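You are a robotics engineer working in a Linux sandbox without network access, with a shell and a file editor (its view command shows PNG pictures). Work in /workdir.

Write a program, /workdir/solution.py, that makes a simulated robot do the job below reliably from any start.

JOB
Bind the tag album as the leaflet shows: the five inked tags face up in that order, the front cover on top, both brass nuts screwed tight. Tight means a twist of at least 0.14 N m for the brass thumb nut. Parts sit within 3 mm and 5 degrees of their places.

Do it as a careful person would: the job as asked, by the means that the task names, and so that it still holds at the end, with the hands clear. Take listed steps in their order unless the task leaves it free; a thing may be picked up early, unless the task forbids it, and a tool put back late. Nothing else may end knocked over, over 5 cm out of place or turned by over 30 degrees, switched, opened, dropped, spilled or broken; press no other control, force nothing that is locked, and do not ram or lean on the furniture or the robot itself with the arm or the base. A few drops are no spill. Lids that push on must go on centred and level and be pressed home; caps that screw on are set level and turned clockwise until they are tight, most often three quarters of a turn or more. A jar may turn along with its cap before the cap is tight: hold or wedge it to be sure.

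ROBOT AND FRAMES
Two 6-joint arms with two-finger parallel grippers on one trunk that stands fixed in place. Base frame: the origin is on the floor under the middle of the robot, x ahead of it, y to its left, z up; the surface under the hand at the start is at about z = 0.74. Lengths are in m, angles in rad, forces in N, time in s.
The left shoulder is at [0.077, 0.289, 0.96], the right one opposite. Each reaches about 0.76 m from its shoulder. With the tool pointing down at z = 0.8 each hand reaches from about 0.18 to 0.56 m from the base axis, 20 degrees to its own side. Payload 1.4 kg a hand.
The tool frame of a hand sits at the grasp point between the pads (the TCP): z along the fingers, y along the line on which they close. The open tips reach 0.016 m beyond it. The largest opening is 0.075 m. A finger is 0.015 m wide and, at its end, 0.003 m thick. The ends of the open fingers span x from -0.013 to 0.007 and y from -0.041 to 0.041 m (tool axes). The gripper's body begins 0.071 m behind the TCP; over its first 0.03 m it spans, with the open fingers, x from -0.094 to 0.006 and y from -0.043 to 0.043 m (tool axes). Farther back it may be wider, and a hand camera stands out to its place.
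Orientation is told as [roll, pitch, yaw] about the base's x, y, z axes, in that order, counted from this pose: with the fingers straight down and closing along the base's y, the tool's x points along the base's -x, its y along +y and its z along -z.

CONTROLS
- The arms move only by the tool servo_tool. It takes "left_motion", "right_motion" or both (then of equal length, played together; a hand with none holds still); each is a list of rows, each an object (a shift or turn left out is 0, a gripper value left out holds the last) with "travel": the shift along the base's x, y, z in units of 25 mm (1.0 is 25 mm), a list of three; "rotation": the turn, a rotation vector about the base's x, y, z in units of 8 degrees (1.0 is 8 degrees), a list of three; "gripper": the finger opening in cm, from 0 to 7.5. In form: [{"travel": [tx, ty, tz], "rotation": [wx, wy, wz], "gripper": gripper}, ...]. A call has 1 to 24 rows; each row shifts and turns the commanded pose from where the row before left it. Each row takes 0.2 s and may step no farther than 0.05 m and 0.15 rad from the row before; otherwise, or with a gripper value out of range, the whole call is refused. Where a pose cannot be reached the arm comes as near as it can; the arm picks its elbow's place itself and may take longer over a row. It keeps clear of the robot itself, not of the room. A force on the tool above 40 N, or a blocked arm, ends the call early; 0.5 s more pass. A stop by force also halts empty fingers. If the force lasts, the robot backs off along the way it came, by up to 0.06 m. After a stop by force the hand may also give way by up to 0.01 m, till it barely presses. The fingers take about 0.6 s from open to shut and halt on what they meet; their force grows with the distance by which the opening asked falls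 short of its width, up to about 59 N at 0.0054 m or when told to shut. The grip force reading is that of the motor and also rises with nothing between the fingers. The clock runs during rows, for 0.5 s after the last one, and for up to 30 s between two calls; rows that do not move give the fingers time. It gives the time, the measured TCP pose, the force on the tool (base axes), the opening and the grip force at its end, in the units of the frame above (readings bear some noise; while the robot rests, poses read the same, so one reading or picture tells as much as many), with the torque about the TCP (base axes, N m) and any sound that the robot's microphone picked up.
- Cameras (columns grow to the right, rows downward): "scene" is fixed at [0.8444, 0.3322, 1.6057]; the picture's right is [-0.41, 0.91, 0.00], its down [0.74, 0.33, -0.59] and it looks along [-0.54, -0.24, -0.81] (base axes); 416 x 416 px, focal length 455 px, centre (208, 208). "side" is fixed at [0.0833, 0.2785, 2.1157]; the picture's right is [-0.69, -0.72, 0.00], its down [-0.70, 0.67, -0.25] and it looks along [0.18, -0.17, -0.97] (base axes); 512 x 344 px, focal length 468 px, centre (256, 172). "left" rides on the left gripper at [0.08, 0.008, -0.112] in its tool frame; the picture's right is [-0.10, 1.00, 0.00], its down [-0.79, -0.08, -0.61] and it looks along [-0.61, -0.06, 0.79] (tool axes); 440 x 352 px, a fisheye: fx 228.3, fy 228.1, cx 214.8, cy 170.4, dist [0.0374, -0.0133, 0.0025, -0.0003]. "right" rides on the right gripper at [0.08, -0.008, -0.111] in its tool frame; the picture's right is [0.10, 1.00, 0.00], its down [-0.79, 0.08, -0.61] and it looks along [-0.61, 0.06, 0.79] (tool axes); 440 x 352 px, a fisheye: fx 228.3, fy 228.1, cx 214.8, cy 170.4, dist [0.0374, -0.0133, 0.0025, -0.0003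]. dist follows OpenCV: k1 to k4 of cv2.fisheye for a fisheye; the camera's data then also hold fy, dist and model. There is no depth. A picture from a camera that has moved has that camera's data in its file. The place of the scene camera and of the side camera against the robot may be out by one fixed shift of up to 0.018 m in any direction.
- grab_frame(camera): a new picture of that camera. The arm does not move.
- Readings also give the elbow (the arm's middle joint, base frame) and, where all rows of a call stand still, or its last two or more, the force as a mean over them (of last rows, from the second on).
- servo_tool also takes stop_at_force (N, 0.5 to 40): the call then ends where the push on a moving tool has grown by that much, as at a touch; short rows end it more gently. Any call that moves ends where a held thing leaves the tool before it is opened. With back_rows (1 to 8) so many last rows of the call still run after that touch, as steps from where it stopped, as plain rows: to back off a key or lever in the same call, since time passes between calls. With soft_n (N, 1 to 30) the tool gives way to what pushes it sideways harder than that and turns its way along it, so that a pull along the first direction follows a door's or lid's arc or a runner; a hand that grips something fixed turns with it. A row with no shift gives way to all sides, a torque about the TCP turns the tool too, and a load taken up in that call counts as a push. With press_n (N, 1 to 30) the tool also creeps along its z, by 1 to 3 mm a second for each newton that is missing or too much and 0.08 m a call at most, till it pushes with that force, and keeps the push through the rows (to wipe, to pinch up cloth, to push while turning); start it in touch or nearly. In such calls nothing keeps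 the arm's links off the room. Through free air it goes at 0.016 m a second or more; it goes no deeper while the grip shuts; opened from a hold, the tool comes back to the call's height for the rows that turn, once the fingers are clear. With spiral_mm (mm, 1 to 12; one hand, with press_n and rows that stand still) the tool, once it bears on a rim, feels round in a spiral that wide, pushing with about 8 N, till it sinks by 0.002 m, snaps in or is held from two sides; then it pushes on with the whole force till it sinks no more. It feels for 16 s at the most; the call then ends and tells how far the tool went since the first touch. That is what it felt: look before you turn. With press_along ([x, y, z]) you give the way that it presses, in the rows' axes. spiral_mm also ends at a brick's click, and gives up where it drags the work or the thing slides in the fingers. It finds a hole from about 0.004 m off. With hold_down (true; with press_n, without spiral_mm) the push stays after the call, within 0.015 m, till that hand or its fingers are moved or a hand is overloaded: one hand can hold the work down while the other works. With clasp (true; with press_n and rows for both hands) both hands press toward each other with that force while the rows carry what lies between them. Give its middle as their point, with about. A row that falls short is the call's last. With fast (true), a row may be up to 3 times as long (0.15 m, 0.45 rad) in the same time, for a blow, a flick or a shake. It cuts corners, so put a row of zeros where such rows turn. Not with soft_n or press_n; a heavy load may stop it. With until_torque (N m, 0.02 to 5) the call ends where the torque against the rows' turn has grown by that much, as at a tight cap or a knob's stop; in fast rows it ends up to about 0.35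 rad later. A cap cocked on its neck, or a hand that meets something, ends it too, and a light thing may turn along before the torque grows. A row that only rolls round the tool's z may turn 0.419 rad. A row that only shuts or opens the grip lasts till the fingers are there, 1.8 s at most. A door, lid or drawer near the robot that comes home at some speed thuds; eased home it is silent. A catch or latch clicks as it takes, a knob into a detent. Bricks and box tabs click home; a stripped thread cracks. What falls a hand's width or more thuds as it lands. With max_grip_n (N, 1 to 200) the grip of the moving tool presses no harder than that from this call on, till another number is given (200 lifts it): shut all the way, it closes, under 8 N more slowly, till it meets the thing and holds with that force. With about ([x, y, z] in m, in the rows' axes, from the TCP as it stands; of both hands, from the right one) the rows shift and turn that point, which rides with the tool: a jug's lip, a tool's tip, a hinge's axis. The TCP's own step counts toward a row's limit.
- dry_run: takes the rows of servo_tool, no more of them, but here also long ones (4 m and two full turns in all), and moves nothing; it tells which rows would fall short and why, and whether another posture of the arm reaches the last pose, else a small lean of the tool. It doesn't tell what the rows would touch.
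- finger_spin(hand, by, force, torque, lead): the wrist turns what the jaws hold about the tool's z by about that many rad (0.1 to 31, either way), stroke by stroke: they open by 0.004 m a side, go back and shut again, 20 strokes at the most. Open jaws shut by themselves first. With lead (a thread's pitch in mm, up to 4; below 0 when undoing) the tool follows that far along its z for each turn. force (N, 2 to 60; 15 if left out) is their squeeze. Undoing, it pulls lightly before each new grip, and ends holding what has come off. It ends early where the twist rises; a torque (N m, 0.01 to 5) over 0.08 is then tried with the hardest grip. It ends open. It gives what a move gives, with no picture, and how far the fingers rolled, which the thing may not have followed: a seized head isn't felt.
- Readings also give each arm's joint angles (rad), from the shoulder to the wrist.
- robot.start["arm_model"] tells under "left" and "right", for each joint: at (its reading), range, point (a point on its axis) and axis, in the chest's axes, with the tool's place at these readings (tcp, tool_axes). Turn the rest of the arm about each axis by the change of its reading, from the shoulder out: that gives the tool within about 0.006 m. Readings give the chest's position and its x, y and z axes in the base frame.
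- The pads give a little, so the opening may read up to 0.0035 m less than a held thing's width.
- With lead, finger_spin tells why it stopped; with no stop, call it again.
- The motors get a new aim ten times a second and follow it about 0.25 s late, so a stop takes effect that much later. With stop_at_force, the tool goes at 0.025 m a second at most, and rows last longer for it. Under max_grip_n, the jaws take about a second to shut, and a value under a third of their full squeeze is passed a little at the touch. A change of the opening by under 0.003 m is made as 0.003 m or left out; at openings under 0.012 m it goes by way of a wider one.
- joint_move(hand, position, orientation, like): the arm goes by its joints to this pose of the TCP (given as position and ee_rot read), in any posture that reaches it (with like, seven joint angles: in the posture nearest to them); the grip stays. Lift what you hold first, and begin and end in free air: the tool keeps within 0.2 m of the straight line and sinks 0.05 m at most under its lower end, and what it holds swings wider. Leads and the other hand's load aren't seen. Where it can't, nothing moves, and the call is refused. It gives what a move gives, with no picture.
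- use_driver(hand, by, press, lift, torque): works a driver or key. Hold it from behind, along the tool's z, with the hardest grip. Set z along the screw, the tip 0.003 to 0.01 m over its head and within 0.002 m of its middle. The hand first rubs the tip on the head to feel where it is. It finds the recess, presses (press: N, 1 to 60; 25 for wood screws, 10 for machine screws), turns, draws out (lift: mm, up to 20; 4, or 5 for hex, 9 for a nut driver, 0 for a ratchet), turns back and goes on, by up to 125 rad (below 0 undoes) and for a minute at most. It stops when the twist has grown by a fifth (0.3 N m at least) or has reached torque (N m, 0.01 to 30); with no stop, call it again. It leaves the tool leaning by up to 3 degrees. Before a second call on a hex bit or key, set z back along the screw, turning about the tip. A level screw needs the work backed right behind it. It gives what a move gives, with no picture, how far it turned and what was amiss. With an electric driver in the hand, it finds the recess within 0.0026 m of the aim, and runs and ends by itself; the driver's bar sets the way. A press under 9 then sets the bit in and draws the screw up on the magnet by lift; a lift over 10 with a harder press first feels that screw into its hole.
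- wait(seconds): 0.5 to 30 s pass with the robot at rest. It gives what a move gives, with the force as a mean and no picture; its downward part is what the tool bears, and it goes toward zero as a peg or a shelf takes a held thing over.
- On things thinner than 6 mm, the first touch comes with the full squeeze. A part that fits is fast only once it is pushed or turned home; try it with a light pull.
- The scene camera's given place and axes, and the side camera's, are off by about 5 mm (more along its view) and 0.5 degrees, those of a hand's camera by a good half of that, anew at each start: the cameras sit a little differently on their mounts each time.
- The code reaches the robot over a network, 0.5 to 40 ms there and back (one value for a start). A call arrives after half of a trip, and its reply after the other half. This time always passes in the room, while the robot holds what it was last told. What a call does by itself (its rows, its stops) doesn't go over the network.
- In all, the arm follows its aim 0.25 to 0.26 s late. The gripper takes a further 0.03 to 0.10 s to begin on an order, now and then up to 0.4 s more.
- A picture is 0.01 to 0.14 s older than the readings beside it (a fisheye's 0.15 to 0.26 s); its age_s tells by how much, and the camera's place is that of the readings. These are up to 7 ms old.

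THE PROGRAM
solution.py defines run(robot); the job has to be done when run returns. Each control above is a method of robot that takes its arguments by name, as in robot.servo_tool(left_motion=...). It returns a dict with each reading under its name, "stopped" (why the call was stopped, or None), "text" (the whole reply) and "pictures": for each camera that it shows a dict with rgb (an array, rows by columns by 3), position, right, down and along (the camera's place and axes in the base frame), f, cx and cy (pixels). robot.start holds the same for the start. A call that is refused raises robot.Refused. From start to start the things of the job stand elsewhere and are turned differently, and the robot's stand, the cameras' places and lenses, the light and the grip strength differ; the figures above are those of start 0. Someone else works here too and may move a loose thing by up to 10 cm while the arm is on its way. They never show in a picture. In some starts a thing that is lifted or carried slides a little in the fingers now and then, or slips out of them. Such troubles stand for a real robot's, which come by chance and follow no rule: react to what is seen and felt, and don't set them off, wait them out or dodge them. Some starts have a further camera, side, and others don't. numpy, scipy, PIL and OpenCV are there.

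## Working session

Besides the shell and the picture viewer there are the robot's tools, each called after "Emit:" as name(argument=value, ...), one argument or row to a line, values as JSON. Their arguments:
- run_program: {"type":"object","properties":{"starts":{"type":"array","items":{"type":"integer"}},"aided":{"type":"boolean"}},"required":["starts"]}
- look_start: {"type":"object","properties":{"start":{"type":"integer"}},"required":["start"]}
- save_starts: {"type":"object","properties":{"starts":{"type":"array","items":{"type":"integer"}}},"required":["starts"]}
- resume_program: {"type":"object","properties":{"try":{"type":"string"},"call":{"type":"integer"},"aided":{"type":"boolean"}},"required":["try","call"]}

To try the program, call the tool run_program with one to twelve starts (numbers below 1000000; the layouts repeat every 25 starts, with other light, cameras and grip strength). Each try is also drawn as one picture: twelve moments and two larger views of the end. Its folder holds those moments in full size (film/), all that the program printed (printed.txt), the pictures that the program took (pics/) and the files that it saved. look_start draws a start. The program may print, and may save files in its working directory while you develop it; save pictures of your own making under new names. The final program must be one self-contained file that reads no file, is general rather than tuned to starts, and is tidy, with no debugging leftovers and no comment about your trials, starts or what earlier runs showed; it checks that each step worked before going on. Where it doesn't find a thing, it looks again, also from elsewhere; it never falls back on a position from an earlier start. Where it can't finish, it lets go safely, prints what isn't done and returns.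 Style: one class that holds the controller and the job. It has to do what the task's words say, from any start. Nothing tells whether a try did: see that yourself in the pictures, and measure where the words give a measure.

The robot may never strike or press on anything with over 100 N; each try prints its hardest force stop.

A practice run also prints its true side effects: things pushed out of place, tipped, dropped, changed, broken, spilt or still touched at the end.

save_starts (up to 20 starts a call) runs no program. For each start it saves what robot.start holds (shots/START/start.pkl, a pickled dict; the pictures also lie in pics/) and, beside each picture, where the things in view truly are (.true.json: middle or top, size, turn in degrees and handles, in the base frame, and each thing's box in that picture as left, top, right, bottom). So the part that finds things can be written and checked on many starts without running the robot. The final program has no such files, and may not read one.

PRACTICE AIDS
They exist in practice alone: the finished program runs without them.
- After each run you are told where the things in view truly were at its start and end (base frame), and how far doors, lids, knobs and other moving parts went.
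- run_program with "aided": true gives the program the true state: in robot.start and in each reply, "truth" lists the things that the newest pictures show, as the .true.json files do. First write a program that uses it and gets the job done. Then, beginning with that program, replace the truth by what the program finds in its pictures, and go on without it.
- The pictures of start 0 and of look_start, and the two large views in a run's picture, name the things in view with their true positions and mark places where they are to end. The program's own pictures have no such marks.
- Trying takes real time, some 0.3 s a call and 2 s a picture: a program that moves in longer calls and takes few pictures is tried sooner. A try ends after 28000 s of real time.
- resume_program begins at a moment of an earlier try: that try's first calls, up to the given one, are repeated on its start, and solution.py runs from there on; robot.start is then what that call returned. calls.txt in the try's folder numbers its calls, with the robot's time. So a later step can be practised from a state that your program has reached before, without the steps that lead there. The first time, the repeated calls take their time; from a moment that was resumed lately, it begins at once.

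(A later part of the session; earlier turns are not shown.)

```bash
cd /workdir && ls && wc -l src/*.py && cat src/00_head.py
```

```text
a10.py
a11.py
a12.py
a13.py
a2.py
a3.py
a4.py
a5.py
a6.py
a7.py
a8.py
a9.py
built.py
c1.pkl
c1.py
c2.py
c3.pkl
c3.py
c4.py
c5.py
cam.py
col.pkl
col2.pkl
d1.py
d2.py
d3.py
d3a.err
d3b.err
d4.py
devh.py
devlog.py
dv.py
e1.py
ev.py
exp10.py
exp11.py
exp12.py
exp13.py
exp14.py
exp15.py
exp16.py
exp17.py
exp18.py
exp19.py
exp2.py
exp3.py
exp4.py
exp5.py
exp6.py
exp7.py
exp8.py
exp9.py
f1.py
f2.py
full.py
k1.py
kin.py
layouts.pkl
lf.py
m1.py
m2.py
m3.py
mk.py
mont.py
n1.py
nut1.pkl
nut2.pkl
o1.py
pics
plot.py
r1.pkl
r2.pkl
runs
shots
solution.py
src
src_v1
src_v2
src_v3
src_v4
start0
t1.py
t2.py
t3.py
t4.py
t5.py
t6.py
tr.py
tr2.py
v
vm.py
vw.py
  206 src/00_head.py
  199 src/10_move.py
  336 src/20_see.py
  132 src/30_find.py
  450 src/40_job.py
 1323 total
"""Binds the tag album: five tags and the front cover onto the posts, then both nuts.

The arms' readings are too rough for the posts, so the hand's camera guides every
approach.  Parts are found by colour and shape; a Kalman filter then fits their outlines
to the edges in each picture and so tracks the parts and the error of the arm's joints.
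One arm works at a time while the other waits aside.

Poses are 4x4 matrices.  A part's frame sits in the middle of its top face, x along
its length towards the tags' eyelet, y towards the edge with the holes.
"""
from itertools import product
from types import SimpleNamespace

import cv2
import numpy as np
from scipy.ndimage import gaussian_filter1d, maximum_filter1d
from scipy.optimize import least_squares
from scipy.spatial.transform import Rotation

SIDES = {"left": 1, "right": -1}
ARM, BACK, COVER = "arm", "album back", "front cover"
TAGS = ("blue tag", "green tag", "yellow tag", "orange tag", "pink tag")  # in the leaflet's order
LEAVES = TAGS + (COVER,)
NUTS = ("first nut", "second nut")
BOARDS = {"left": "left board", "right": "right board"}

TABLE = 0.74
SLAT = 0.008  # the leaves wait on slats of this height
POSTS = np.array([[-0.034, 0.018], [0.030, 0.018]])
POST_HEIGHT = 0.025
CHAMFER = 0.0008
NUT_HEIGHT = 0.012
NUT_SOCKET = 0.0037  # a nut slides this far onto its post before the thread takes
PITCH = 0.0008
LEAF_GRIP = 18  # newtons
STROKE = 1.6  # the wrist turns a nut from this roll to its opposite
STROKE_LEAN = 0.15  # brings the wrist nearly over the nut

TIP = np.array([0.005, 0.0, 0.015])  # middle of the fingertips in the tool frame
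PAD = np.array([0.002, 0.0, 0.011])  # where the pads hold a round thing best
JOINTS = [0, 1, 3, 4, 5, 6]  # the readings that belong to real joints
FRICTION = np.array([0.008, 0.032, 0.018, 0.022, 0.018, 0.015])  # first guess of how far each joint trails
SCATTER = np.array([0.002, 0.003, 0.003, 0.003, 0.002, 0.002])  # how well a joint can be stopped
STIFFNESS = np.array([80.0, 80.0, 80.0, 10.0, 10.0, 10.0])  # N m a radian
ARM_DOUBT = np.array([0.015, 0.025, 0.035, 0.04, 0.04, 0.04])  # how far a joint may be from its reading
BENT_ELBOW = 0.5
TRUNK = 0.255  # the tool keeps this far from the base axis

SURVEY = ((0.42, 0.33), (0.53, 0.36), (0.55, 0.22), (0.42, 0.18), (0.53, 0.05), (0.40, 0.02))  # spots on a hand's side
CELL = 0.002
GRID = np.stack(np.meshgrid(np.arange(0.16, 0.74, CELL), np.arange(-0.6, 0.6, CELL)), -1)

WOOD = np.array([168.0, 128.0, 82.0])  # the table's usual colour; pictures are scaled so that it turns mid-grey
# Mean and spread of the logarithms of red to green, blue to green and green, counted from the table's colour.
COLOURS = {"wood": ((0, 0, 0), (0.04, 0.06, 0.22)),
           "grey": ((-0.25, 0.4, -0.1), (0.04, 0.06, 0.3)),
           "brown": ((0.05, 0.2, -0.7), (0.06, 0.08, 0.3)),
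           "brass": ((0.01, -0.38, -0.1), (0.06, 0.14, 0.3)),
           "blue": ((-0.45, 1.0, -0.5), (0.12, 0.2, 0.4)),
           "green": ((-0.75, -0.5, -0.1), (0.16, 0.2, 0.35)),
           "yellow": ((-0.07, -0.9, 0.1), (0.07, 0.35, 0.35)),
           "orange": ((0.4, -0.7, -0.4), (0.13, 0.28, 0.35)),
           "pink": ((0.42, 0.65, -0.4), (0.17, 0.13, 0.4))}


def turn(vector):
    return cv2.Rodrigues(np.asarray(vector, float))[0]


def pose(place=(0, 0, 0), axes=None):
    result = np.eye(4)
    result[:3, 3] = place
    if axes is not None:
        result[:3, :3] = axes
    return result


def flat(x, y, z=0.0, yaw=0.0):
    return pose((x, y, z), turn((0, 0, yaw)))


def inv(a):
    return pose(-a[:3, :3].T @ a[:3, 3], a[:3, :3].T)


def apply(a, points):
    return np.asarray(points) @ a[:3, :3].T + a[:3, 3]


def rotvec(axes):
    return Rotation.from_matrix(axes).as_rotvec()


def gap(a, b):
    """Shift and turn, in the base's axes, that take pose a to pose b."""
    return np.r_[b[:3, 3] - a[:3, 3], rotvec(b[:3, :3] @ a[:3, :3].T)]


def shifted(a, step):
    return pose(a[:3, 3] + step[:3], turn(step[3:]) @ a[:3, :3])


def raised(a, height):
    return pose(a[:3, 3] + [0, 0, height], a[:3, :3])


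def yaw_of(a):
    return np.arctan2(-a[0, 1], a[1, 1])


def wrap(angle):
    return (angle + np.pi) % (2 * np.pi) - np.pi


def tool_axes(yaw=0.0, lean=0.0):
    """Fingers down, leaning forward by lean, with the whole hand turned by yaw."""
    return turn((0, 0, yaw)) @ turn((0, -lean, 0)) @ np.diag([-1.0, 1.0, -1.0])


def grip_pose(point, yaw, lean, spot=PAD):
    """Tool pose with a spot of the hand at the point."""
    axes = tool_axes(yaw, lean)
    return pose(point - axes @ spot, axes)


def tolerances(frame, *sizes):
    """Weights for misses along and about the axes of a frame."""
    return np.kron(np.eye(2), frame[:3, :3].T) / np.array(sizes)[:, None]


def rectangle(length, width, cut=0.0):
    x, y = length / 2, width / 2
    corners = [(x, cut - y), (x, y - cut), (x - cut, y), (-x, y), (-x, -y), (x - cut, -y)]
    return np.array(corners if cut else corners[:2] + corners[3:5])


def edge_marks(outline, drop, corner=0.0, pitch=0.006):
    """Short stretches of an outline to look for: x, y, outward normal, length, side and depth of the lower edge."""
    marks = []
    for side, (a, b) in enumerate(zip(outline, np.roll(outline, -1, 0))):
        size = np.linalg.norm(b - a)
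        along, span = (b - a) / size, size - 2 * corner
        count = max(1, round(span / pitch))
        marks += [[*(a + along * (corner + span * (i + 0.5) / count)), along[1], -along[0], span / count, side, drop]
                  for i in range(count)]
    return np.array(marks)


def make_shapes():
    """What each part looks like.

    level is the height of its top where it waits.  mixes of red, green and blue fall across its edge from the inside
    out.  It counts as found with a likeness of colour and outline, and a support of its marks by edges, above these.
    slide is how it may shift in the fingers.
    """
    def shape(outline, thickness, level, colour, mixes, marks, likeness=0.5, support=0.64,
              slide=(0.01, 0.002, 0.005, 0.08, 0.15, 0.05)):
        return SimpleNamespace(outline=outline, width=np.ptp(outline[:, 1]), thickness=thickness, level=TABLE + level,
                               colour=colour, mixes=np.array(mixes, np.float32), marks=marks, likeness=likeness,
                               support=support, slide=np.array(slide))

    tag, plate, board = rectangle(0.108, 0.054, 0.008), rectangle(0.114, 0.058), rectangle(0.26, 0.26)
    emblem_marks = edge_marks(rectangle(0.0306, 0.0306)[::-1] - [0, 0.01], -0.0006, 0.003)
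    emblem_marks[:, 5] += 4
    rim = 0.0095 * np.array([(np.cos(a), np.sin(a)) for a in np.arange(24) * np.pi / 12])
    rim_marks = edge_marks(rim, 0.0074)
    rim_marks[:, 5] //= 3
    inks = ([(-1.3, 0, 0.65)], [(-0.7, 1.2, -0.5)], [(0, 1, -0.65), (0.25, 0.6, -0.85)],
            [(1.3, -1, 0), (0.9, -0.2, -0.7)], [(0.8, -1.2, 0.4)])
    shapes = {name: shape(tag, 0.0024, 0.0104 + SLAT, name.split()[0], ink, edge_marks(tag, 0, 0.002))
              for name, ink in zip(TAGS, inks)}
    shapes[COVER] = shape(plate, 0.0048, 0.0128 + SLAT, "brown", [(-0.4, -0.5, 0), (1, 0, -1)],
                          np.vstack([edge_marks(plate, 0.0048, 0.004), emblem_marks]), likeness=0.33)
    shapes[BACK] = shape(plate, 0.0058, 0.0058, "brown", [(-0.6, -0.3, 0)], edge_marks(plate, 0.0058, 0.004))
    for name in BOARDS.values():
        shapes[name] = shape(board, 0.008, 0.008, "grey", [(-1.3, 0, 0.65)], edge_marks(board, 0.008, 0.005, 0.0125),
                             likeness=0.33, support=0.55)
    for name in NUTS:
        shapes[name] = shape(rim, 0.0074, 0.008 + NUT_HEIGHT, "brass", [(0.2, 0.35, -0.65)], rim_marks,
                             likeness=0.6, support=0.8, slide=(0, 0.001, 0.005, 0, 0, 0))
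    return shapes


SHAPES = make_shapes()
SLOTS = {name: slice(6 * i, 6 * i + 6) for i, name in enumerate((ARM, *SHAPES))}


class AlbumBinder:
    def __init__(self, robot):
        self.robot = robot
        self.reading = robot.start
        self.arms = {hand: self.make_arm(hand) for hand in SIDES}
        self.arm = self.arms["right"]  # the arm at work
        self.places = {}  # pose of each tracked part: in the world, or on its carrier
        self.carriers = {}  # the arm for the part that it holds, the album's back for what is on the posts
        self.hints = {}  # where the parts that are not tracked were last seen
        self.spread = np.zeros((6 * len(SLOTS),) * 2)  # joint covariance of the arm's error and the places
        self.doubt(ARM, ARM_DOUBT)
        self.dice = np.random.default_rng(0)
        self.origin = SimpleNamespace(name=None)  # which part was taken last, and how
        self.stack = []  # leaves on the posts
        self.turned = {}  # for each nut on a post, how far it has been turned
        self.twists = {nut: [] for nut in NUTS}  # the torques read on the way
        self.felt = {nut: 0 for nut in NUTS}  # in how many grips it has been felt tight
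        self.press = 14.0  # how hard the hand bears down on a nut, so that the album does not turn with it
```

```bash
cd /workdir && cat src/10_move.py
```

```text
    # ------------------------------------------------------------------ arms

    def make_arm(self, hand):
        model = self.robot.start["arm_model"][hand]
        chest = pose(self.reading["chest position"], turn(rotvec(np.transpose(self.reading["chest axes"]))))
        axes = np.array(model["axis"])[JOINTS]
        tool = self.read_pose(hand)
        return SimpleNamespace(
            hand=hand, zero=np.array(model["at"])[JOINTS], limits=np.array(model["range"])[JOINTS],
            points=apply(chest, model["point"])[JOINTS],
            axes=axes / np.linalg.norm(axes, axis=1)[:, None] @ chest[:3, :3].T,
            rest=chest @ pose(model["tcp"], turn(rotvec(np.transpose(model["tool_axes"])))),
            mount=inv(tool) @ self.camera_pose(self.robot.start["pictures"][hand]),
            angles=np.array(self.reading[hand + "_joint angles"])[JOINTS],
            offset=np.zeros(6),  # true joint angles less the read ones
            usual_offset=np.zeros(6),  # the same at the end of the last step that went well
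            lag=np.array([-FRICTION, FRICTION]),  # command less reading after a move down, and after one up
            command=tool, jolted=False, known=(None, None), woods=[])

    def read(self, quantity):
        return self.reading[f"{self.arm.hand}_{quantity}"]

    def read_pose(self, hand):
        axes = Rotation.from_euler("xyz", self.reading[hand + "_ee_rot"]).as_matrix() @ tool_axes()
        return pose(self.reading[hand + "_position"], axes)

    def forward(self, angles):
        """Tool pose at these joint angles, and its Jacobian in the base's axes."""
        arm, chain, axes, points = self.arm, np.eye(4), [], []
        if not np.array_equal(angles, arm.known[0]):
            for axis, point, angle in zip(arm.axes, arm.points, angles - arm.zero):
                axes.append(chain[:3, :3] @ axis)
                points.append(apply(chain, point))
                spin = turn(axis * angle)
                chain = chain @ pose(point - spin @ point, spin)
            tool = chain @ arm.rest
            arm.known = angles.copy(), (tool, np.vstack([np.cross(axes, tool[:3, 3] - points).T, np.transpose(axes)]))
        return arm.known[1]

    def tool(self, angles=None):
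        """Where the tool truly is at the present or the given readings, as far as the pictures have shown."""
        return self.forward((self.arm.angles if angles is None else angles) + self.arm.offset)[0].copy()

    def jacobian(self):
        return self.forward(self.arm.angles + self.arm.offset)[1]

    def heading(self, point):
        x, y = point[:2] - self.arm.points[0, :2]
        return np.arctan2(y, x)

    def distance(self, hand, point):
        return np.linalg.norm(point[:2] - self.arms[hand].points[0, :2])

    def nearest(self, point):
        return min(SIDES, key=lambda hand: self.distance(hand, point))

    def solve(self, goal, near=None):
        """Joint readings at which the tool truly is at the goal, or None where that is out of easy reach."""
        arm, heading = self.arm, self.heading(goal[:3, 3])
        sense = np.sign(arm.axes[0, 2])
        usual = np.array([sense * heading, 0.5, 1.4, 1.1, 1.57, -sense * wrap(yaw_of(goal) - heading)])
        angles = usual if near is None else near
        if np.linalg.norm(goal[:2, 3]) < TRUNK:
            return None
        for _ in range(30):
            tool, jacobian = self.forward(angles + arm.offset)
            miss = gap(tool, goal)
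            if np.abs(miss).max() < 1e-6:
                inside = (angles > arm.limits[:, 0] + 0.05).all() and (angles < arm.limits[:, 1] - 0.05).all()
                return angles if inside and angles[2] > BENT_ELBOW else None
            step = np.linalg.solve(jacobian.T @ jacobian + 1e-6 * np.eye(6), jacobian.T @ miss)
            angles = angles + step / max(1, np.abs(step).max() / 0.3)
        return None

    def reaches(self, *goals):
        """Whether the arm gets to these poses from above, with some room to correct."""
        solutions = (self.solve(raised(goal, height)) for goal in goals for height in (0, 0.06))
        return all(angles is not None and angles[2] > BENT_ELBOW + 0.15
                   and np.abs(self.arm.limits - angles[:, None]).min() > 0.11 for angles in solutions)

    def note(self, reply):
        """Takes in new readings; after a move the joints, and a part in the fingers, are known less well."""
        self.reading = reply
        angles = np.array(self.read("joint angles"))[JOINTS]
        moved, self.arm.angles = np.abs(angles - self.arm.angles), angles
        self.doubt(ARM, min(moved.max(), 0.004) + 0.02 * moved + 0.005 * moved.max(), keep=True)
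        if self.held():
            self.doubt(self.held(), min(moved.max(), 0.2) * SHAPES[self.held()].slide, keep=True)

    def send(self, commands, grip=None, **options):
        """Plays commanded poses as rows, cutting up any step that is too long for one."""
        arm, rows = self.arm, []
        for command in commands:
            step = gap(arm.command, command)
            count = 1 + int(max(np.linalg.norm(step[:3]) / 0.048, np.linalg.norm(step[3:]) / 0.145))
            rows += [{"travel": (step[:3] / count / 0.025).tolist(),
                      "rotation": (step[3:] / count / np.radians(8)).tolist()}] * count
            arm.command = command
        if grip is not None:
            rows[0] = dict(rows[0], gripper=100 * grip)
        for first in range(0, len(rows), 24):
            self.note(self.robot.servo_tool(**{arm.hand + "_motion": rows[first:first + 24]}, **options))
            if self.reading["stopped"] or "out of reach" in self.reading["text"]:
                arm.command, arm.jolted = self.read_pose(arm.hand), True
                if self.held() and "left the tool" in self.reading["text"]:
                    self.forget(self.held())
                raise RuntimeError(f"the {arm.hand} arm stopped early ({self.reading['stopped'] or 'out of reach'})")

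    def follow(self, path, grip=None, press=0.0):
        """Takes the joints through these readings, leading each by its friction.

        They come to rest at the end, or with press keep bearing down by about that many newtons.
        """
        arm = self.arm
        steps = np.diff([arm.angles, *path], axis=0)
        slack = arm.lag.mean(0)
        aims = path + np.where(np.abs(steps) > 1e-6, np.where(steps > 0, arm.lag[1], arm.lag[0]), slack)
        if press:
            aims = aims - [press * self.forward(angles)[1][2] / STIFFNESS for angles in path]
        aims = [*aims, aims[-1], aims[-1]] + ([] if press else [path[-1] + slack])
        self.send([self.forward(aim)[0] for aim in aims], grip)
        run = steps[-4:].sum(0)
        rate = 0.4 * np.clip(np.abs(run) / 0.008, 0, 1) * (run * steps[-1] > 0) * (not press)
        arm.lag[(run > 0).astype(int), range(6)] += rate * np.clip(path[-1] - arm.angles, -0.02, 0.02)
        arm.lag = np.clip(arm.lag, np.outer([-2, 0], FRICTION) - 0.004, np.outer([0, 2], FRICTION) + 0.004)

    def shares(self, end, pace):
        """Shares of the way to these readings, one a row, that slow down towards its end."""
        length = np.abs(end - self.arm.angles).max()
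        return np.sin(np.linspace(0, np.pi / 2, 3 + int(1.5 * length / pace))[1:])

    def drive(self, end, pace, press=0.0):
        self.follow(self.arm.angles + np.outer(self.shares(end, pace), end - self.arm.angles), press=press)

    def swing(self, height, pace, press=0.0):
        """Raises or lowers the tool by the shoulder alone; the other joints stick, and so keep their aim."""
        self.drive(self.arm.angles + np.eye(6)[1] * height / self.jacobian()[2, 1], pace, press)

    def move(self, goal, pace=0.12, grip=None, press=0.0):
        """Takes the pads along a straight line to a pose."""
        start, end = self.arm.angles, self.solve(goal)
        if end is None:
            raise RuntimeError(f"a pose is out of the {self.arm.hand} arm's reach")
        first, last, path = apply(self.tool(), PAD), apply(goal, PAD), []
        for share in self.shares(end, pace):
            angles = start + share * (end - start)
            axes = self.tool(angles)[:3, :3]
            straight = self.solve(pose(first + share * (last - first) - axes @ PAD, axes), angles)
            path.append(angles if straight is None else straight)
        self.follow(np.array(path), grip, press)

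    def rise(self, height):
        """Lifts the tool: straight up where it can, else by the shoulder."""
        goal = raised(self.tool(), height)
        if self.solve(goal) is None:
            self.swing(height, 0.05)
        else:
            self.move(goal, 0.05)

    def get_clear(self):
        """Lifts the fingertips above everything on the table."""
        height = TABLE + 0.07 - apply(self.tool(), TIP)[2]
        if height > 0.01:
            self.rise(height)

    def nudge(self, goal, weights):
        """Corrects a small miss with the joints that promise the best result: each one used adds some scatter."""
        effect, miss = weights @ self.jacobian(), weights @ gap(self.tool(), goal)
        options = []
        for used in np.array(list(product((0, 1), repeat=6)))[1:]:
            columns = effect * used
            step = np.linalg.solve(columns.T @ columns + np.eye(6) / 0.1 ** 2, columns.T @ miss)
            options.append((np.sum((columns @ step - miss) ** 2) + np.sum((columns * SCATTER) ** 2), step))
        self.drive(self.arm.angles + min(options, key=lambda option: option[0])[1], 0.02)

    def set_grip(self, opening, force=200):
        self.send([self.arm.command] * 3, opening, max_grip_n=force)
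        return self.read("width")

    def restart_command(self):
        """In free air, makes the commanded pose a known one again after a call that ended early."""
        here, self.arm.jolted = self.read_pose(self.arm.hand), False
        orientation = Rotation.from_matrix(here[:3, :3] @ tool_axes().T).as_euler("xyz")
        self.note(self.robot.joint_move(hand=self.arm.hand, position=here[:3, 3].tolist(),
                                        orientation=orientation.tolist(), like=list(self.read("joint angles"))))
        self.arm.command = here

    def park(self):
        side = SIDES[self.arm.hand]
        self.get_clear()
        self.move(pose((0.24, 0.45 * side, 0.93), tool_axes(0.6 * side, 0.1)))

    def use(self, hand):
        """Hands the work to an arm, which then has to find the parts for itself."""
        if hand != self.arm.hand:
            self.park()
            self.forget_all()
            self.arm = self.arms[hand]
```

```bash
cd /workdir && cat src/20_see.py
```

```text
    # ------------------------------------------------------------------ what is where

    def place(self, name):
        if name == ARM:
            return self.tool()
        return self.place(self.carriers[name]) @ self.places[name] if name in self.carriers else self.places[name]

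    def chain(self, name):
        return [name] + (self.chain(self.carriers[name]) if name in self.carriers else [])

    def held(self):
        return next((name for name, carrier in self.carriers.items() if carrier == ARM), None)

    def stack_height(self):
        return sum(SHAPES[name].thickness for name in self.stack)

    def doubt(self, name, sigmas, keep=False):
        """Sets how unsure a pose is along and about its own axes; with keep, adds to that."""
        slot = SLOTS[name]
        if not keep:
            self.spread[slot, :] = self.spread[:, slot] = 0
        self.spread[slot, slot] += np.diag(np.square(sigmas))

    def put(self, name, place, sigmas, carrier=None):
        """Notes a part's place, in the world or on a carrier."""
        self.places[name] = place
        self.carriers.pop(name, None)
        if carrier:
            self.carriers[name] = carrier
        self.doubt(name, sigmas)

    @staticmethod
    def looseness(name, sigma):
        """Doubts for a part that lies at a place known to about sigma; a leaf may lie on or against anything."""
        height, tilt = (0.006, 0.04) if name in LEAVES else (0.0005, 0) if name in NUTS else (0, 0)
        return [sigma, sigma, height, tilt, tilt, 0 if name in NUTS else min(sigma / 0.06, 0.1)]

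    def lay(self, name, place, sigma):
        """Notes a part as lying about level."""
        self.put(name, flat(*place[:3, 3], yaw_of(place)), self.looseness(name, sigma))

    def load_album(self):
        """Notes what is on the album's posts: the top leaf and the nuts."""
        for name in [name for name, carrier in self.carriers.items() if carrier == BACK]:
            self.forget(name)
        for name in self.stack[-1:]:
            self.put(name, flat(0, 0, self.stack_height()), [0.0006, 0.0006, 0.0003, 0.004, 0.002, 0.012], BACK)
        for name, angle in self.turned.items():
            foot = max(POST_HEIGHT - NUT_SOCKET - PITCH * angle / (2 * np.pi), self.stack_height())
            self.put(name, flat(*POSTS[NUTS.index(name)], foot + NUT_HEIGHT), [0.0004, 0.0004, 0.001, 0, 0, 0], BACK)

    def forget(self, name):
        """Stops tracking a part and what it carries."""
        for other in [other for other, carrier in self.carriers.items() if carrier == name]:
            self.forget(other)
        if name in self.places:
            self.hints[name] = self.place(name)
            self.put(name, None, np.zeros(6))
            del self.places[name]

    def forget_all(self):
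        for name in list(self.places):
            self.forget(name)
        self.doubt(ARM, ARM_DOUBT)

    def whereabouts(self, name):
        return self.place(name) if name in self.places else self.hints.get(name)

    def floor(self, point):
        """Height of what lies under a point: the album, a board or the table."""
        for name in (BACK, *BOARDS.values()):
            place = self.whereabouts(name)
            if place is not None and (np.abs(apply(inv(place), point)[:2]) < SHAPES[name].outline.max(0)).all():
                return SHAPES[name].level + (self.stack_height() if name == BACK else 0)
        return TABLE

    def memory(self):
        return dict(self.places), dict(self.carriers), self.spread.copy(), self.arm.offset

    def recall(self, memory):
        places, carriers, spread, self.arm.offset = memory
        self.places, self.carriers, self.spread = dict(places), dict(carriers), spread.copy()

    # ------------------------------------------------------------------ pictures

    @staticmethod
    def camera_pose(picture):
        axes = np.transpose([picture["right"], picture["down"], picture["along"]])
        return pose(picture["position"], turn(rotvec(axes)))

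    def make_view(self, picture):
        view = SimpleNamespace(image=picture["rgb"].astype(np.float32), dist=picture["dist"],
                               focal=np.array([picture["f"], picture["fy"]]),
                               centre=np.array([picture["cx"], picture["cy"]]), opening=self.read("width"), edges={})
        finger = np.array([[0.007, 0, 0.016], [0.007, 0.003, 0.016], [0.002, 0, 0.016], [0.007, 0, -0.07],
                           [0.007, 0.026, -0.052], [0.007, 0.027, -0.068], [-0.07, 0, -0.07], [-0.07, 0.02, -0.07]])
        fingers = [(finger + [0, view.opening / 2, 0]) * [1, side, 1] for side in (-1, 1)]
        body = list(product((0.007, -0.09), (-0.056, 0.056), (-0.063, -0.2)))
        view.gripper = [self.shadow(view, corners) for corners in fingers + [body]]
        if len(self.arm.woods) < 8:
            pixels, seen = self.cells(view, TABLE)
            rgb = self.sample(view.image, pixels)[seen & (GRID[..., 0] > 0.35)] + 1
            wood = (np.abs(np.log(rgb[:, ::2] / rgb[:, 1:2] * WOOD[1] / WOOD[::2])) < 0.2).all(1)
            if wood.sum() > 3000:
                self.arm.woods.append(np.median(rgb[wood], axis=0))
        view.image *= 128 / np.median(self.arm.woods or [WOOD], axis=0)
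        return view

    def cells(self, view, level):
        """Pixels of the grid's cells at a level, and which of them are in sight."""
        points = apply(inv(self.tool()), np.dstack([GRID, np.full(GRID.shape[:2], level)]))
        pixels = self.pixels(view, points)
        seen = (np.linalg.norm(points, axis=2) < 0.42) & (self.clearance(view, pixels, []) > 2)
        seen[seen] = self.clearance(view, pixels[seen], self.shadows_over(view, level + 0.02)) > 1
        return pixels, seen

    def pixels(self, view, points):
        """Pixels of points given in the tool frame."""
        p = apply(inv(self.arm.mount), points)
        radius = np.maximum(np.hypot(p[..., 0], p[..., 1]), 1e-12)
        angle = np.minimum(np.arctan2(radius, p[..., 2]), 1.6)
        bent = angle * np.polyval([*view.dist[::-1], 1.0], angle ** 2)
        return p[..., :2] * (bent / radius)[..., None] * view.focal + view.centre

    @staticmethod
    def sample(image, pixels):
        at = pixels.reshape(-1, pixels.shape[-2], 2).astype(np.float32)
        return cv2.remap(image, at, None, cv2.INTER_LINEAR).reshape(*pixels.shape[:-1], *image.shape[2:])

    def in_tool(self, name):
        return inv(self.tool()) @ self.place(name)

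    def shadow(self, view, corners):
        """Outline in the picture of the convex body with these corners (tool frame)."""
        points = np.asarray(corners)
        blends = np.linspace(0, 0.5, 3)[:, None, None, None]
        pixels = self.pixels(view, points[:, None] * blends + points[None] * (1 - blends)).reshape(-1, 2)
        return cv2.convexHull(pixels.astype(np.float32))[:, 0]

    def part_shadow(self, view, name):
        shape = SHAPES[name]
        depth = NUT_HEIGHT if name in NUTS else shape.thickness
        corners = [(x, y, z) for x, y in shape.outline[::max(1, len(shape.outline) // 12)] for z in (0, -depth)]
        return self.shadow(view, apply(self.in_tool(name), corners))

    def shadows_over(self, view, level):
        """Outlines of everything that can hide what lies at this level."""
        above = [name for name in self.places if name not in BOARDS.values()
                 and self.place(name)[2, 3] > level + 0.0005 and self.in_tool(name)[2, 3] > -0.05]
        return view.gripper + [self.part_shadow(view, name) for name in above]

    @staticmethod
    def clearance(view, pixels, shadows):
        """How many pixels each one lies from the picture's rim and from the given outlines."""
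        half = np.array(view.image.shape[1::-1]) / 2
        clear = np.minimum((half - np.abs(pixels - half)).min(-1), 245 - np.linalg.norm(pixels - half, axis=-1))
        for outline in shadows:
            sides = np.roll(outline, -1, 0) - outline
            normals = sides[:, ::-1] * [1, -1] / np.maximum(np.linalg.norm(sides, axis=1), 1e-6)[:, None]
            clear = np.minimum(clear, (pixels @ normals.T - (outline * normals).sum(1)).max(-1))
        return clear

    def calibrate(self, views):
        """Corrects the camera's place on the hand so that the fingertips appear where they are."""
        image = np.sort([view.image.mean(2) for view in views], axis=0)[len(views) // 2]
        image = cv2.resize(image, None, fx=4, fy=4, interpolation=cv2.INTER_CUBIC)
        tips = np.array([[0.007, side * (views[0].opening / 2 + 0.0016), 0.0148] for side in (-1, 1)])
        seen = []
        for x, y in ((self.pixels(views[0], tips) + 0.5) * 4).astype(int):
            patch = image[y - 60:y + 60, x - 60:x + 60]
            dark = patch < (np.percentile(patch, 5) + np.median(patch[:60])) / 2
            labels = cv2.connectedComponents(dark.astype(np.uint8))[1]
            rows, columns = np.nonzero(labels == np.bincount(labels[-1], dark[-1]).argmax())
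            end = rows < rows.min() + 6
            seen.append(np.array([columns[end].mean() + 0.5 + x - 60, rows.min() + y - 60]) / 4 - 0.5)
        found = least_squares(lambda shift: (self.pixels(views[0], tips + shift) - seen).ravel(), np.zeros(3))
        if np.abs(found.fun).max() > 1.0 or np.linalg.norm(found.x) > 0.009:
            return False
        self.arm.mount[:3, 3] -= found.x
        return True

    # ------------------------------------------------------------------ tracking by edges

    def marks(self, view, name, steps):
        """The visible marks of a part's outline and how their pixels follow the unknown poses.

        fall is how sharply the part's colour falls off at these steps along each mark's normal.
        """
        shape, frame = SHAPES[name], self.in_tool(name)
        eye = apply(inv(frame), self.arm.mount[:3, 3])
        xy, out, size, side, drop = np.hsplit(shape.marks, [2, 4, 5, 6])
        facing = ((eye[:2] - xy) * out).sum(1) > 0
        local = np.c_[xy, -drop[:, 0] * facing]
        along = np.c_[-out[:, 1], out[:, 0], np.zeros(len(xy))] * size
        strip = self.pixels(view, apply(frame, local[:, None] + along[:, None] * np.linspace(-0.42, 0.42, 7)[:, None]))
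        points, pixel = apply(frame, local), strip[:, 3]
        run = strip[:, -1] - strip[:, 0]
        length = np.maximum(np.linalg.norm(run, axis=1), 1e-9)
        normal = run[:, ::-1] * [-1, 1] / length[:, None]
        moved = self.pixels(view, points[:, None] + 1e-5 * np.eye(3)) - pixel[:, None]
        slope = (moved * normal[:, None]).sum(2) / 1e-5
        jacobian = np.zeros((len(xy), len(self.spread)))
        for link in self.chain(name):
            if link != ARM:
                frame = self.in_tool(link)
                own = slope @ frame[:3, :3]
                jacobian[:, SLOTS[link]] = np.c_[own, np.cross(apply(inv(frame), points), own)]
        if ARM not in self.chain(name):
            joints = np.kron(np.eye(2), self.tool()[:3, :3].T) @ self.jacobian()
            jacobian[:, SLOTS[ARM]] = -np.c_[slope, np.cross(points, slope)] @ joints
        lines = strip[:, :, None] + normal[:, None, None] * steps[:, None]
        profile = self.sample(view.image, lines).mean(1) @ shape.mixes.T
        fall = (-2 * gaussian_filter1d(profile, 1.6, axis=1, order=1, mode="nearest")).max(2)
        shadows = self.shadows_over(view, self.place(name)[2, 3])
        clear = self.clearance(view, lines[:, ::6].reshape(-1, 2), shadows).reshape(len(xy), 2, -1).min(1)
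        keep = (clear[:, len(steps) // 2] > 3) & (length > 0.8) & (np.linalg.norm(points, axis=1) < 0.4)
        if name == COVER and name in self.carriers:  # its lower edges do not stand out against the album
            keep &= ~facing | (drop[:, 0] < 0)
        side = side[keep, 0].astype(int)
        marks = dict(fall=fall[keep], free=clear[keep] > 0.5, jacobian=jacobian[keep], side=side,
                     owner=np.full(len(side), name), variance=0.2 ** 2 + 0.12 ** 2 * np.bincount(side)[side])
        marks["strip"] = strip[keep]  #D
        return marks

    def consensus(self, marks, steps):
        """Offsets of the marks under the likely pose that lays the most of them on strong edges."""
        fall = np.maximum(marks.fall, 0) * marks.free
        response = np.where(marks.free, fall / np.maximum(fall.max(1, keepdims=True), 8), 0.25)
        sizes, modes = np.linalg.eigh(marks.jacobian @ self.spread @ marks.jacobian.T)
        modes = (modes * np.sqrt(np.abs(sizes)))[:, -6:]
        guesses = np.zeros((1, modes.shape[1]))
        for scatter, blur in ((1.3, 11), (0.4, 7), (0.15, 3), (0.05, 1)):
            children = self.dice.normal(self.dice.choice(guesses, 2000), scatter)
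            guesses = np.vstack([guesses, children])
            columns = np.clip(np.rint(2 * (guesses @ modes.T - steps[0])).astype(int), 0, len(steps) - 1)
            scores = maximum_filter1d(response, blur)[np.arange(len(modes)), columns].sum(1)
            guesses = guesses[np.argsort(0.2 * np.square(guesses).sum(1) - scores)[:40]]
        return modes @ guesses[0]

    @staticmethod
    def nearby_edges(marks, steps, expected):
        """Offset of the best edge near where each mark is expected, and how far it can be trusted."""
        fall = marks.fall[:, 1:-1] * marks.free[:, 1:-1]
        peak = (fall >= marks.fall[:, :-2]) & (fall >= marks.fall[:, 2:])
        distance = np.abs(steps[1:-1] - expected[:, None])
        merit = np.where(peak & (distance <= 2.3), fall * (1 - 0.08 * distance ** 2), 0)
        rows, best = np.arange(len(fall)), merit.argmax(1) + 1
        before, strength, after = (marks.fall[rows, best + i] for i in (-1, 0, 1))
        offset = steps[best] + 0.25 * (after - before) / np.maximum(2 * strength - before - after, 1e-3)
        rival = np.maximum((fall * (distance <= 5)).max(1), 1)
        trust = np.clip((strength - 1.5) / 4, 0, 1) * np.clip(4 * strength / rival - 1, 0, 1) * (merit.max(1) > 0)
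        return np.where(trust > 0, offset, expected), trust

    def correct(self, step):
        self.arm.offset = self.arm.offset + step[SLOTS[ARM]]
        for name, place in self.places.items():
            self.places[name] = place @ pose(step[SLOTS[name]][:3], turn(step[SLOTS[name]][3:]))

    def fit(self, view, name):
        """Updates the arm's error and the places from the edges of a part and of what it carries.

        Returns for each of them whether its visible marks met an edge.
        """
        members = [other for other in self.places if name in self.chain(other)]
        prior, total, posterior = self.spread, np.zeros(len(self.spread)), self.spread
        for reach in (24, 7, 7, 7):
            steps = np.arange(-reach, reach + 0.1, 0.5)
            found = [self.marks(view, other, steps) for other in members]
            marks = SimpleNamespace(**{key: np.concatenate([one[key] for one in found]) for key in found[0]})
            if not len(marks.side):
                return {other: np.zeros(0, bool) for other in members}
            expected = self.consensus(marks, steps) if reach > 7 else np.zeros(len(marks.side))
            offset, trust = self.nearby_edges(marks, steps, expected)
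            for tolerance in (1.8, 1.1, 0.7, 0.55):
                weighted = marks.jacobian.T * trust / marks.variance / (1 + ((offset - expected) / tolerance) ** 2) ** 2
                posterior = np.linalg.solve(np.eye(len(prior)) + prior @ weighted @ marks.jacobian, prior)
                step = posterior @ weighted @ (offset + marks.jacobian @ total) - total
                expected = marks.jacobian @ step
            total += step
            self.correct(step)
        self.spread = (posterior + posterior.T) / 2
        met = (trust > 0.3) & (np.abs(offset - expected) < 0.9)
        view.strips = {**getattr(view, "strips", {}), **{other: marks.strip[marks.owner == other] for other in members}}  #D
        view.sides = marks.side[met]
        return {other: met[marks.owner == other] for other in members}

    def track(self, view, name, trusting):
        """Fits a tracked part to a picture, a second time more freely if it fits badly; drops it if it is not there."""
        def count(edges):
            return sum(met.sum() for met in edges.values())

        before = self.memory()
        edges = self.fit(view, name)
        if not trusting and any(len(met) >= 6 and met.mean() < 0.65 for met in edges.values()):
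            after, strips = self.memory(), view.strips  #D
            after = self.memory()
            self.recall(before)
            if name == self.held():
                self.doubt(name, 0.8 * SHAPES[name].slide, keep=True)
            else:
                self.doubt(name, self.looseness(name, 0.005), keep=True)
                self.doubt(ARM, ARM_DOUBT / 3, keep=True)
            if name == BACK:
                self.load_album()
            freer = self.fit(view, name)
            self.say("refit", name, count(edges), count(freer), sum(map(len, freer.values())))  #D
            if count(freer) > 1.1 * count(edges) + 2:
                edges = freer
            else:
                self.recall(after)
                view.strips = strips  #D
        view.edges.update(edges)
        seen = sum(map(len, edges.values()))
        if seen >= 8 and count(edges) < 0.45 * seen and not trusting:
            self.say("lost", name, count(edges), seen)  #D
            self.recall(before)
            if name != self.held():
                self.forget(name)

    def look(self, *wanted, trusting=False):
        """Takes a picture, updates what is tracked and searches it for the wanted parts that are not.

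        With trusting, nothing is dropped for want of edges.
        """
        view = self.make_view(self.robot.grab_frame(camera=self.arm.hand)["pictures"][self.arm.hand])
        self.examine(view, wanted, trusting)
        return view

    def examine(self, view, wanted=(), trusting=False):
        for name in dict.fromkeys([self.held(), *BOARDS.values(), *self.places]):
            if name in self.places and self.carriers.get(name) != BACK:
                self.track(view, name, trusting)
        for name in wanted:
            if name not in self.places:
                self.find(view, name)
```

```bash
cd /workdir && cat src/30_find.py
```

```text
    # ------------------------------------------------------------------ finding by colour and shape

    def chart(self, view, level, colour):
        """How much each cell of a level looks like a colour: 1 for yes, -1 for no, 0 where it is hidden."""
        pixels, seen = self.cells(view, level)
        logs = np.log(self.sample(cv2.GaussianBlur(view.image, (0, 0), 0.9), pixels)[seen] / 128 + 0.04)
        features = logs[:, [0, 2, 1]] - logs[:, 1:2] * [1, 1, 0]
        means, spreads = np.array(list(COLOURS.values()), np.float32).transpose(1, 0, 2)
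        odds = (1 + np.square((features[:, None] - means) / spreads).sum(2) / 6) ** -4.5 / spreads.prod(1)
        kin = [name == colour or {name, colour} == {"brass", "yellow"} for name in COLOURS]
        chart = np.zeros(GRID.shape[:2], np.float32)
        chart[seen] = 2 * odds[:, kin].sum(1) / odds.sum(1) - 1
        return chart

    @staticmethod
    def stencil(outline, yaw):
        """A filter that answers to a band of colour inside an outline and none outside it."""
        half = int(np.linalg.norm(outline, axis=1).max() / CELL) + 6
        corners = outline @ turn((0, 0, yaw))[:2, :2].T / CELL + half
        body = cv2.fillConvexPoly(np.zeros((2 * half + 1,) * 2, np.uint8), np.round(corners * 16).astype(np.int32), 1, 8, 4)
        inner = body * (cv2.distanceTransform(body, cv2.DIST_L2, 3) <= 6)
        outer = (1 - body) * (cv2.distanceTransform(1 - body, cv2.DIST_L2, 3) <= 4)
        return (inner / inner.sum() - outer / outer.sum()).astype(np.float32) / 2

    def candidates(self, view, name, level):
        """The likeliest level poses of a part, up to half a turn."""
        shape = SHAPES[name]
        chart = self.chart(view, level, shape.colour)
        if (chart > 0).sum() < 0.3 * cv2.contourArea((shape.outline / CELL).astype(np.float32)):
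            return
        yaws = np.radians([0] if name in NUTS else range(-45, 45, 5) if name in BOARDS.values() else range(-90, 90, 6))
        scores = np.array([cv2.filter2D(chart, -1, self.stencil(shape.outline, yaw), borderType=cv2.BORDER_CONSTANT)
                           for yaw in yaws])
        best = scores.max(0)
        for _ in range(4):
            cell = np.unravel_index(best.argmax(), best.shape)
            view.score = best[cell]  #D
            if best[cell] < shape.likeness:
                return
            yield flat(*GRID[cell], level, yaws[scores[:, cell[0], cell[1]].argmax()])
            best[np.linalg.norm(GRID - GRID[cell], axis=2) < shape.width] = 0

    def bears_signs(self, view, name):
        """Tells the two brown plates apart, and which way round they lie: by the cover's emblem and the back's posts."""
        if name == COVER:
            self.say("signs", (view.sides >= 4).sum())  #D
            return (view.sides >= 4).sum() >= 11
        feet = np.array([(*post, z) for post in POSTS for z in (0.003, 0.006, 0.009)])
        pixels = self.pixels(view, apply(self.in_tool(BACK), [feet, feet * [-1, -1, 1], feet * [1, 0, 0]]))
        rgb = self.sample(view.image, pixels) + 8
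        posts, opposite, plain = np.log(rgb[..., 1] / rgb[..., 2]).mean(1)
        self.say("signs", posts - plain, opposite - plain)  #D
        return posts > max(opposite, plain) + 0.15

    def suits(self, name, place):
        """Whether a part could lie there: a board on its own side, a loose nut on firm ground and not the other one."""
        if name in BOARDS.values():
            return (place[1, 3] > 0) == (name == BOARDS["left"])
        if name in NUTS:
            others = [self.place(other)[:2, 3] for other in NUTS if other in self.places]
            return (abs(self.floor(place[:3, 3]) + NUT_HEIGHT - place[2, 3]) < 0.001
                    and all(np.linalg.norm(other - place[:2, 3]) > 0.016 for other in others))
        return True

    def find(self, view, name):
        """Searches a picture for a part, and tracks it if its outline fits.  The album is known by its top leaf."""
        top = self.stack[-1] if name == BACK and self.stack else name
        height = self.stack_height() if name == BACK else 0
        levels = [SHAPES[name].level + height]
        if name in NUTS and self.stack:
            levels += [TABLE + NUT_HEIGHT, SHAPES[BACK].level + self.stack_height() + NUT_HEIGHT]
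        last_yaw, memory = yaw_of(self.hints.get(name, np.eye(4))), self.memory()
        for place in (place for level in levels for place in self.candidates(view, top, level) if self.suits(top, place)):
            yaw = last_yaw + wrap(2 * (yaw_of(place) - last_yaw)) / 2
            for flip in (0, np.pi) if top in (BACK, COVER) else (0,):
                self.lay(name, flat(*place[:2, 3], place[2, 3] - height, yaw + flip), 0.003 + height / 8)
                if name == BACK:
                    self.load_album()
                edges = self.fit(view, name)
                met = edges[top] if len(edges[top]) else np.zeros(1)
                self.say("try", name, round(float(view.score), 2), len(met), round(np.mean(met), 2))  #D
                shown, fits = len(met) / len(SHAPES[top].marks), met.mean() > SHAPES[top].support
                if shown > 0.35 and fits and (top not in (BACK, COVER) or self.bears_signs(view, top)):
                    return view.edges.update(edges)
                self.recall(memory)

    def sight(self, x, y, distance):
        """Moves the camera to where it sees a spot on the table past the fingers, or past the side of what they hold."""
        self.get_clear()
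        point = np.array([x, y, TABLE])
        line = turn((-0.5 * SIDES[self.arm.hand] * (self.held() in LEAVES), -0.35, 0))[:, 2]
        for lean in np.arange(0.1, 0.65, 0.1):
            goal = grip_pose(point, self.heading(point), lean, self.arm.mount[:3, 3] + distance * line)
            if self.solve(goal) is not None:
                self.move(goal, grip=None if self.held() else 0.075)
                return True
        return False

    def survey(self, hand):
        """Looks over a hand's side of the table for the loose parts, and learns how its camera sits."""
        self.use(hand)
        loose = [name for name in (BACK, *LEAVES, *NUTS) if name not in (*self.stack, *self.turned)
                 and (name not in self.hints or self.nearest(self.hints[name][:3, 3]) == hand)]
        views = []
        for shift in (0, -0.06):
            views += [self.look(BOARDS[hand], *loose) for x, y in SURVEY if self.sight(x + shift, y * SIDES[hand], 0.3)]
            if BOARDS[hand] in self.places and self.calibrate(views):
                break
        self.forget_all()

    def hand_for(self, name):
        """The hand nearer to a part; one that is missing is first searched for on both sides."""
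        for hand in sorted(SIDES, key=lambda hand: hand != self.arm.hand):
            if self.whereabouts(name) is None:
                self.survey(hand)
        if self.whereabouts(name) is None:
            raise RuntimeError(f"the {name} is nowhere to be seen")
        return self.nearest(self.whereabouts(name)[:3, 3])

    def locate(self, name):
        """Finds a part anew: first where it was last seen, then round about."""
        self.forget(name)
        x, y = self.hints[name][:2, 3]
        for dx, dy in ((0, 0), (0.05, 0), (-0.08, 0), (0, 0.1), (0, -0.1), (0.11, 0)):
            if self.sight(x + dx, y + dy, 0.28 if dx or dy else 0.24):
                self.look(BOARDS[self.arm.hand], name)
                if name in self.places:
                    return
        if not self.held():
            del self.hints[name]
        raise RuntimeError(f"the {name} is no longer where it was")
```

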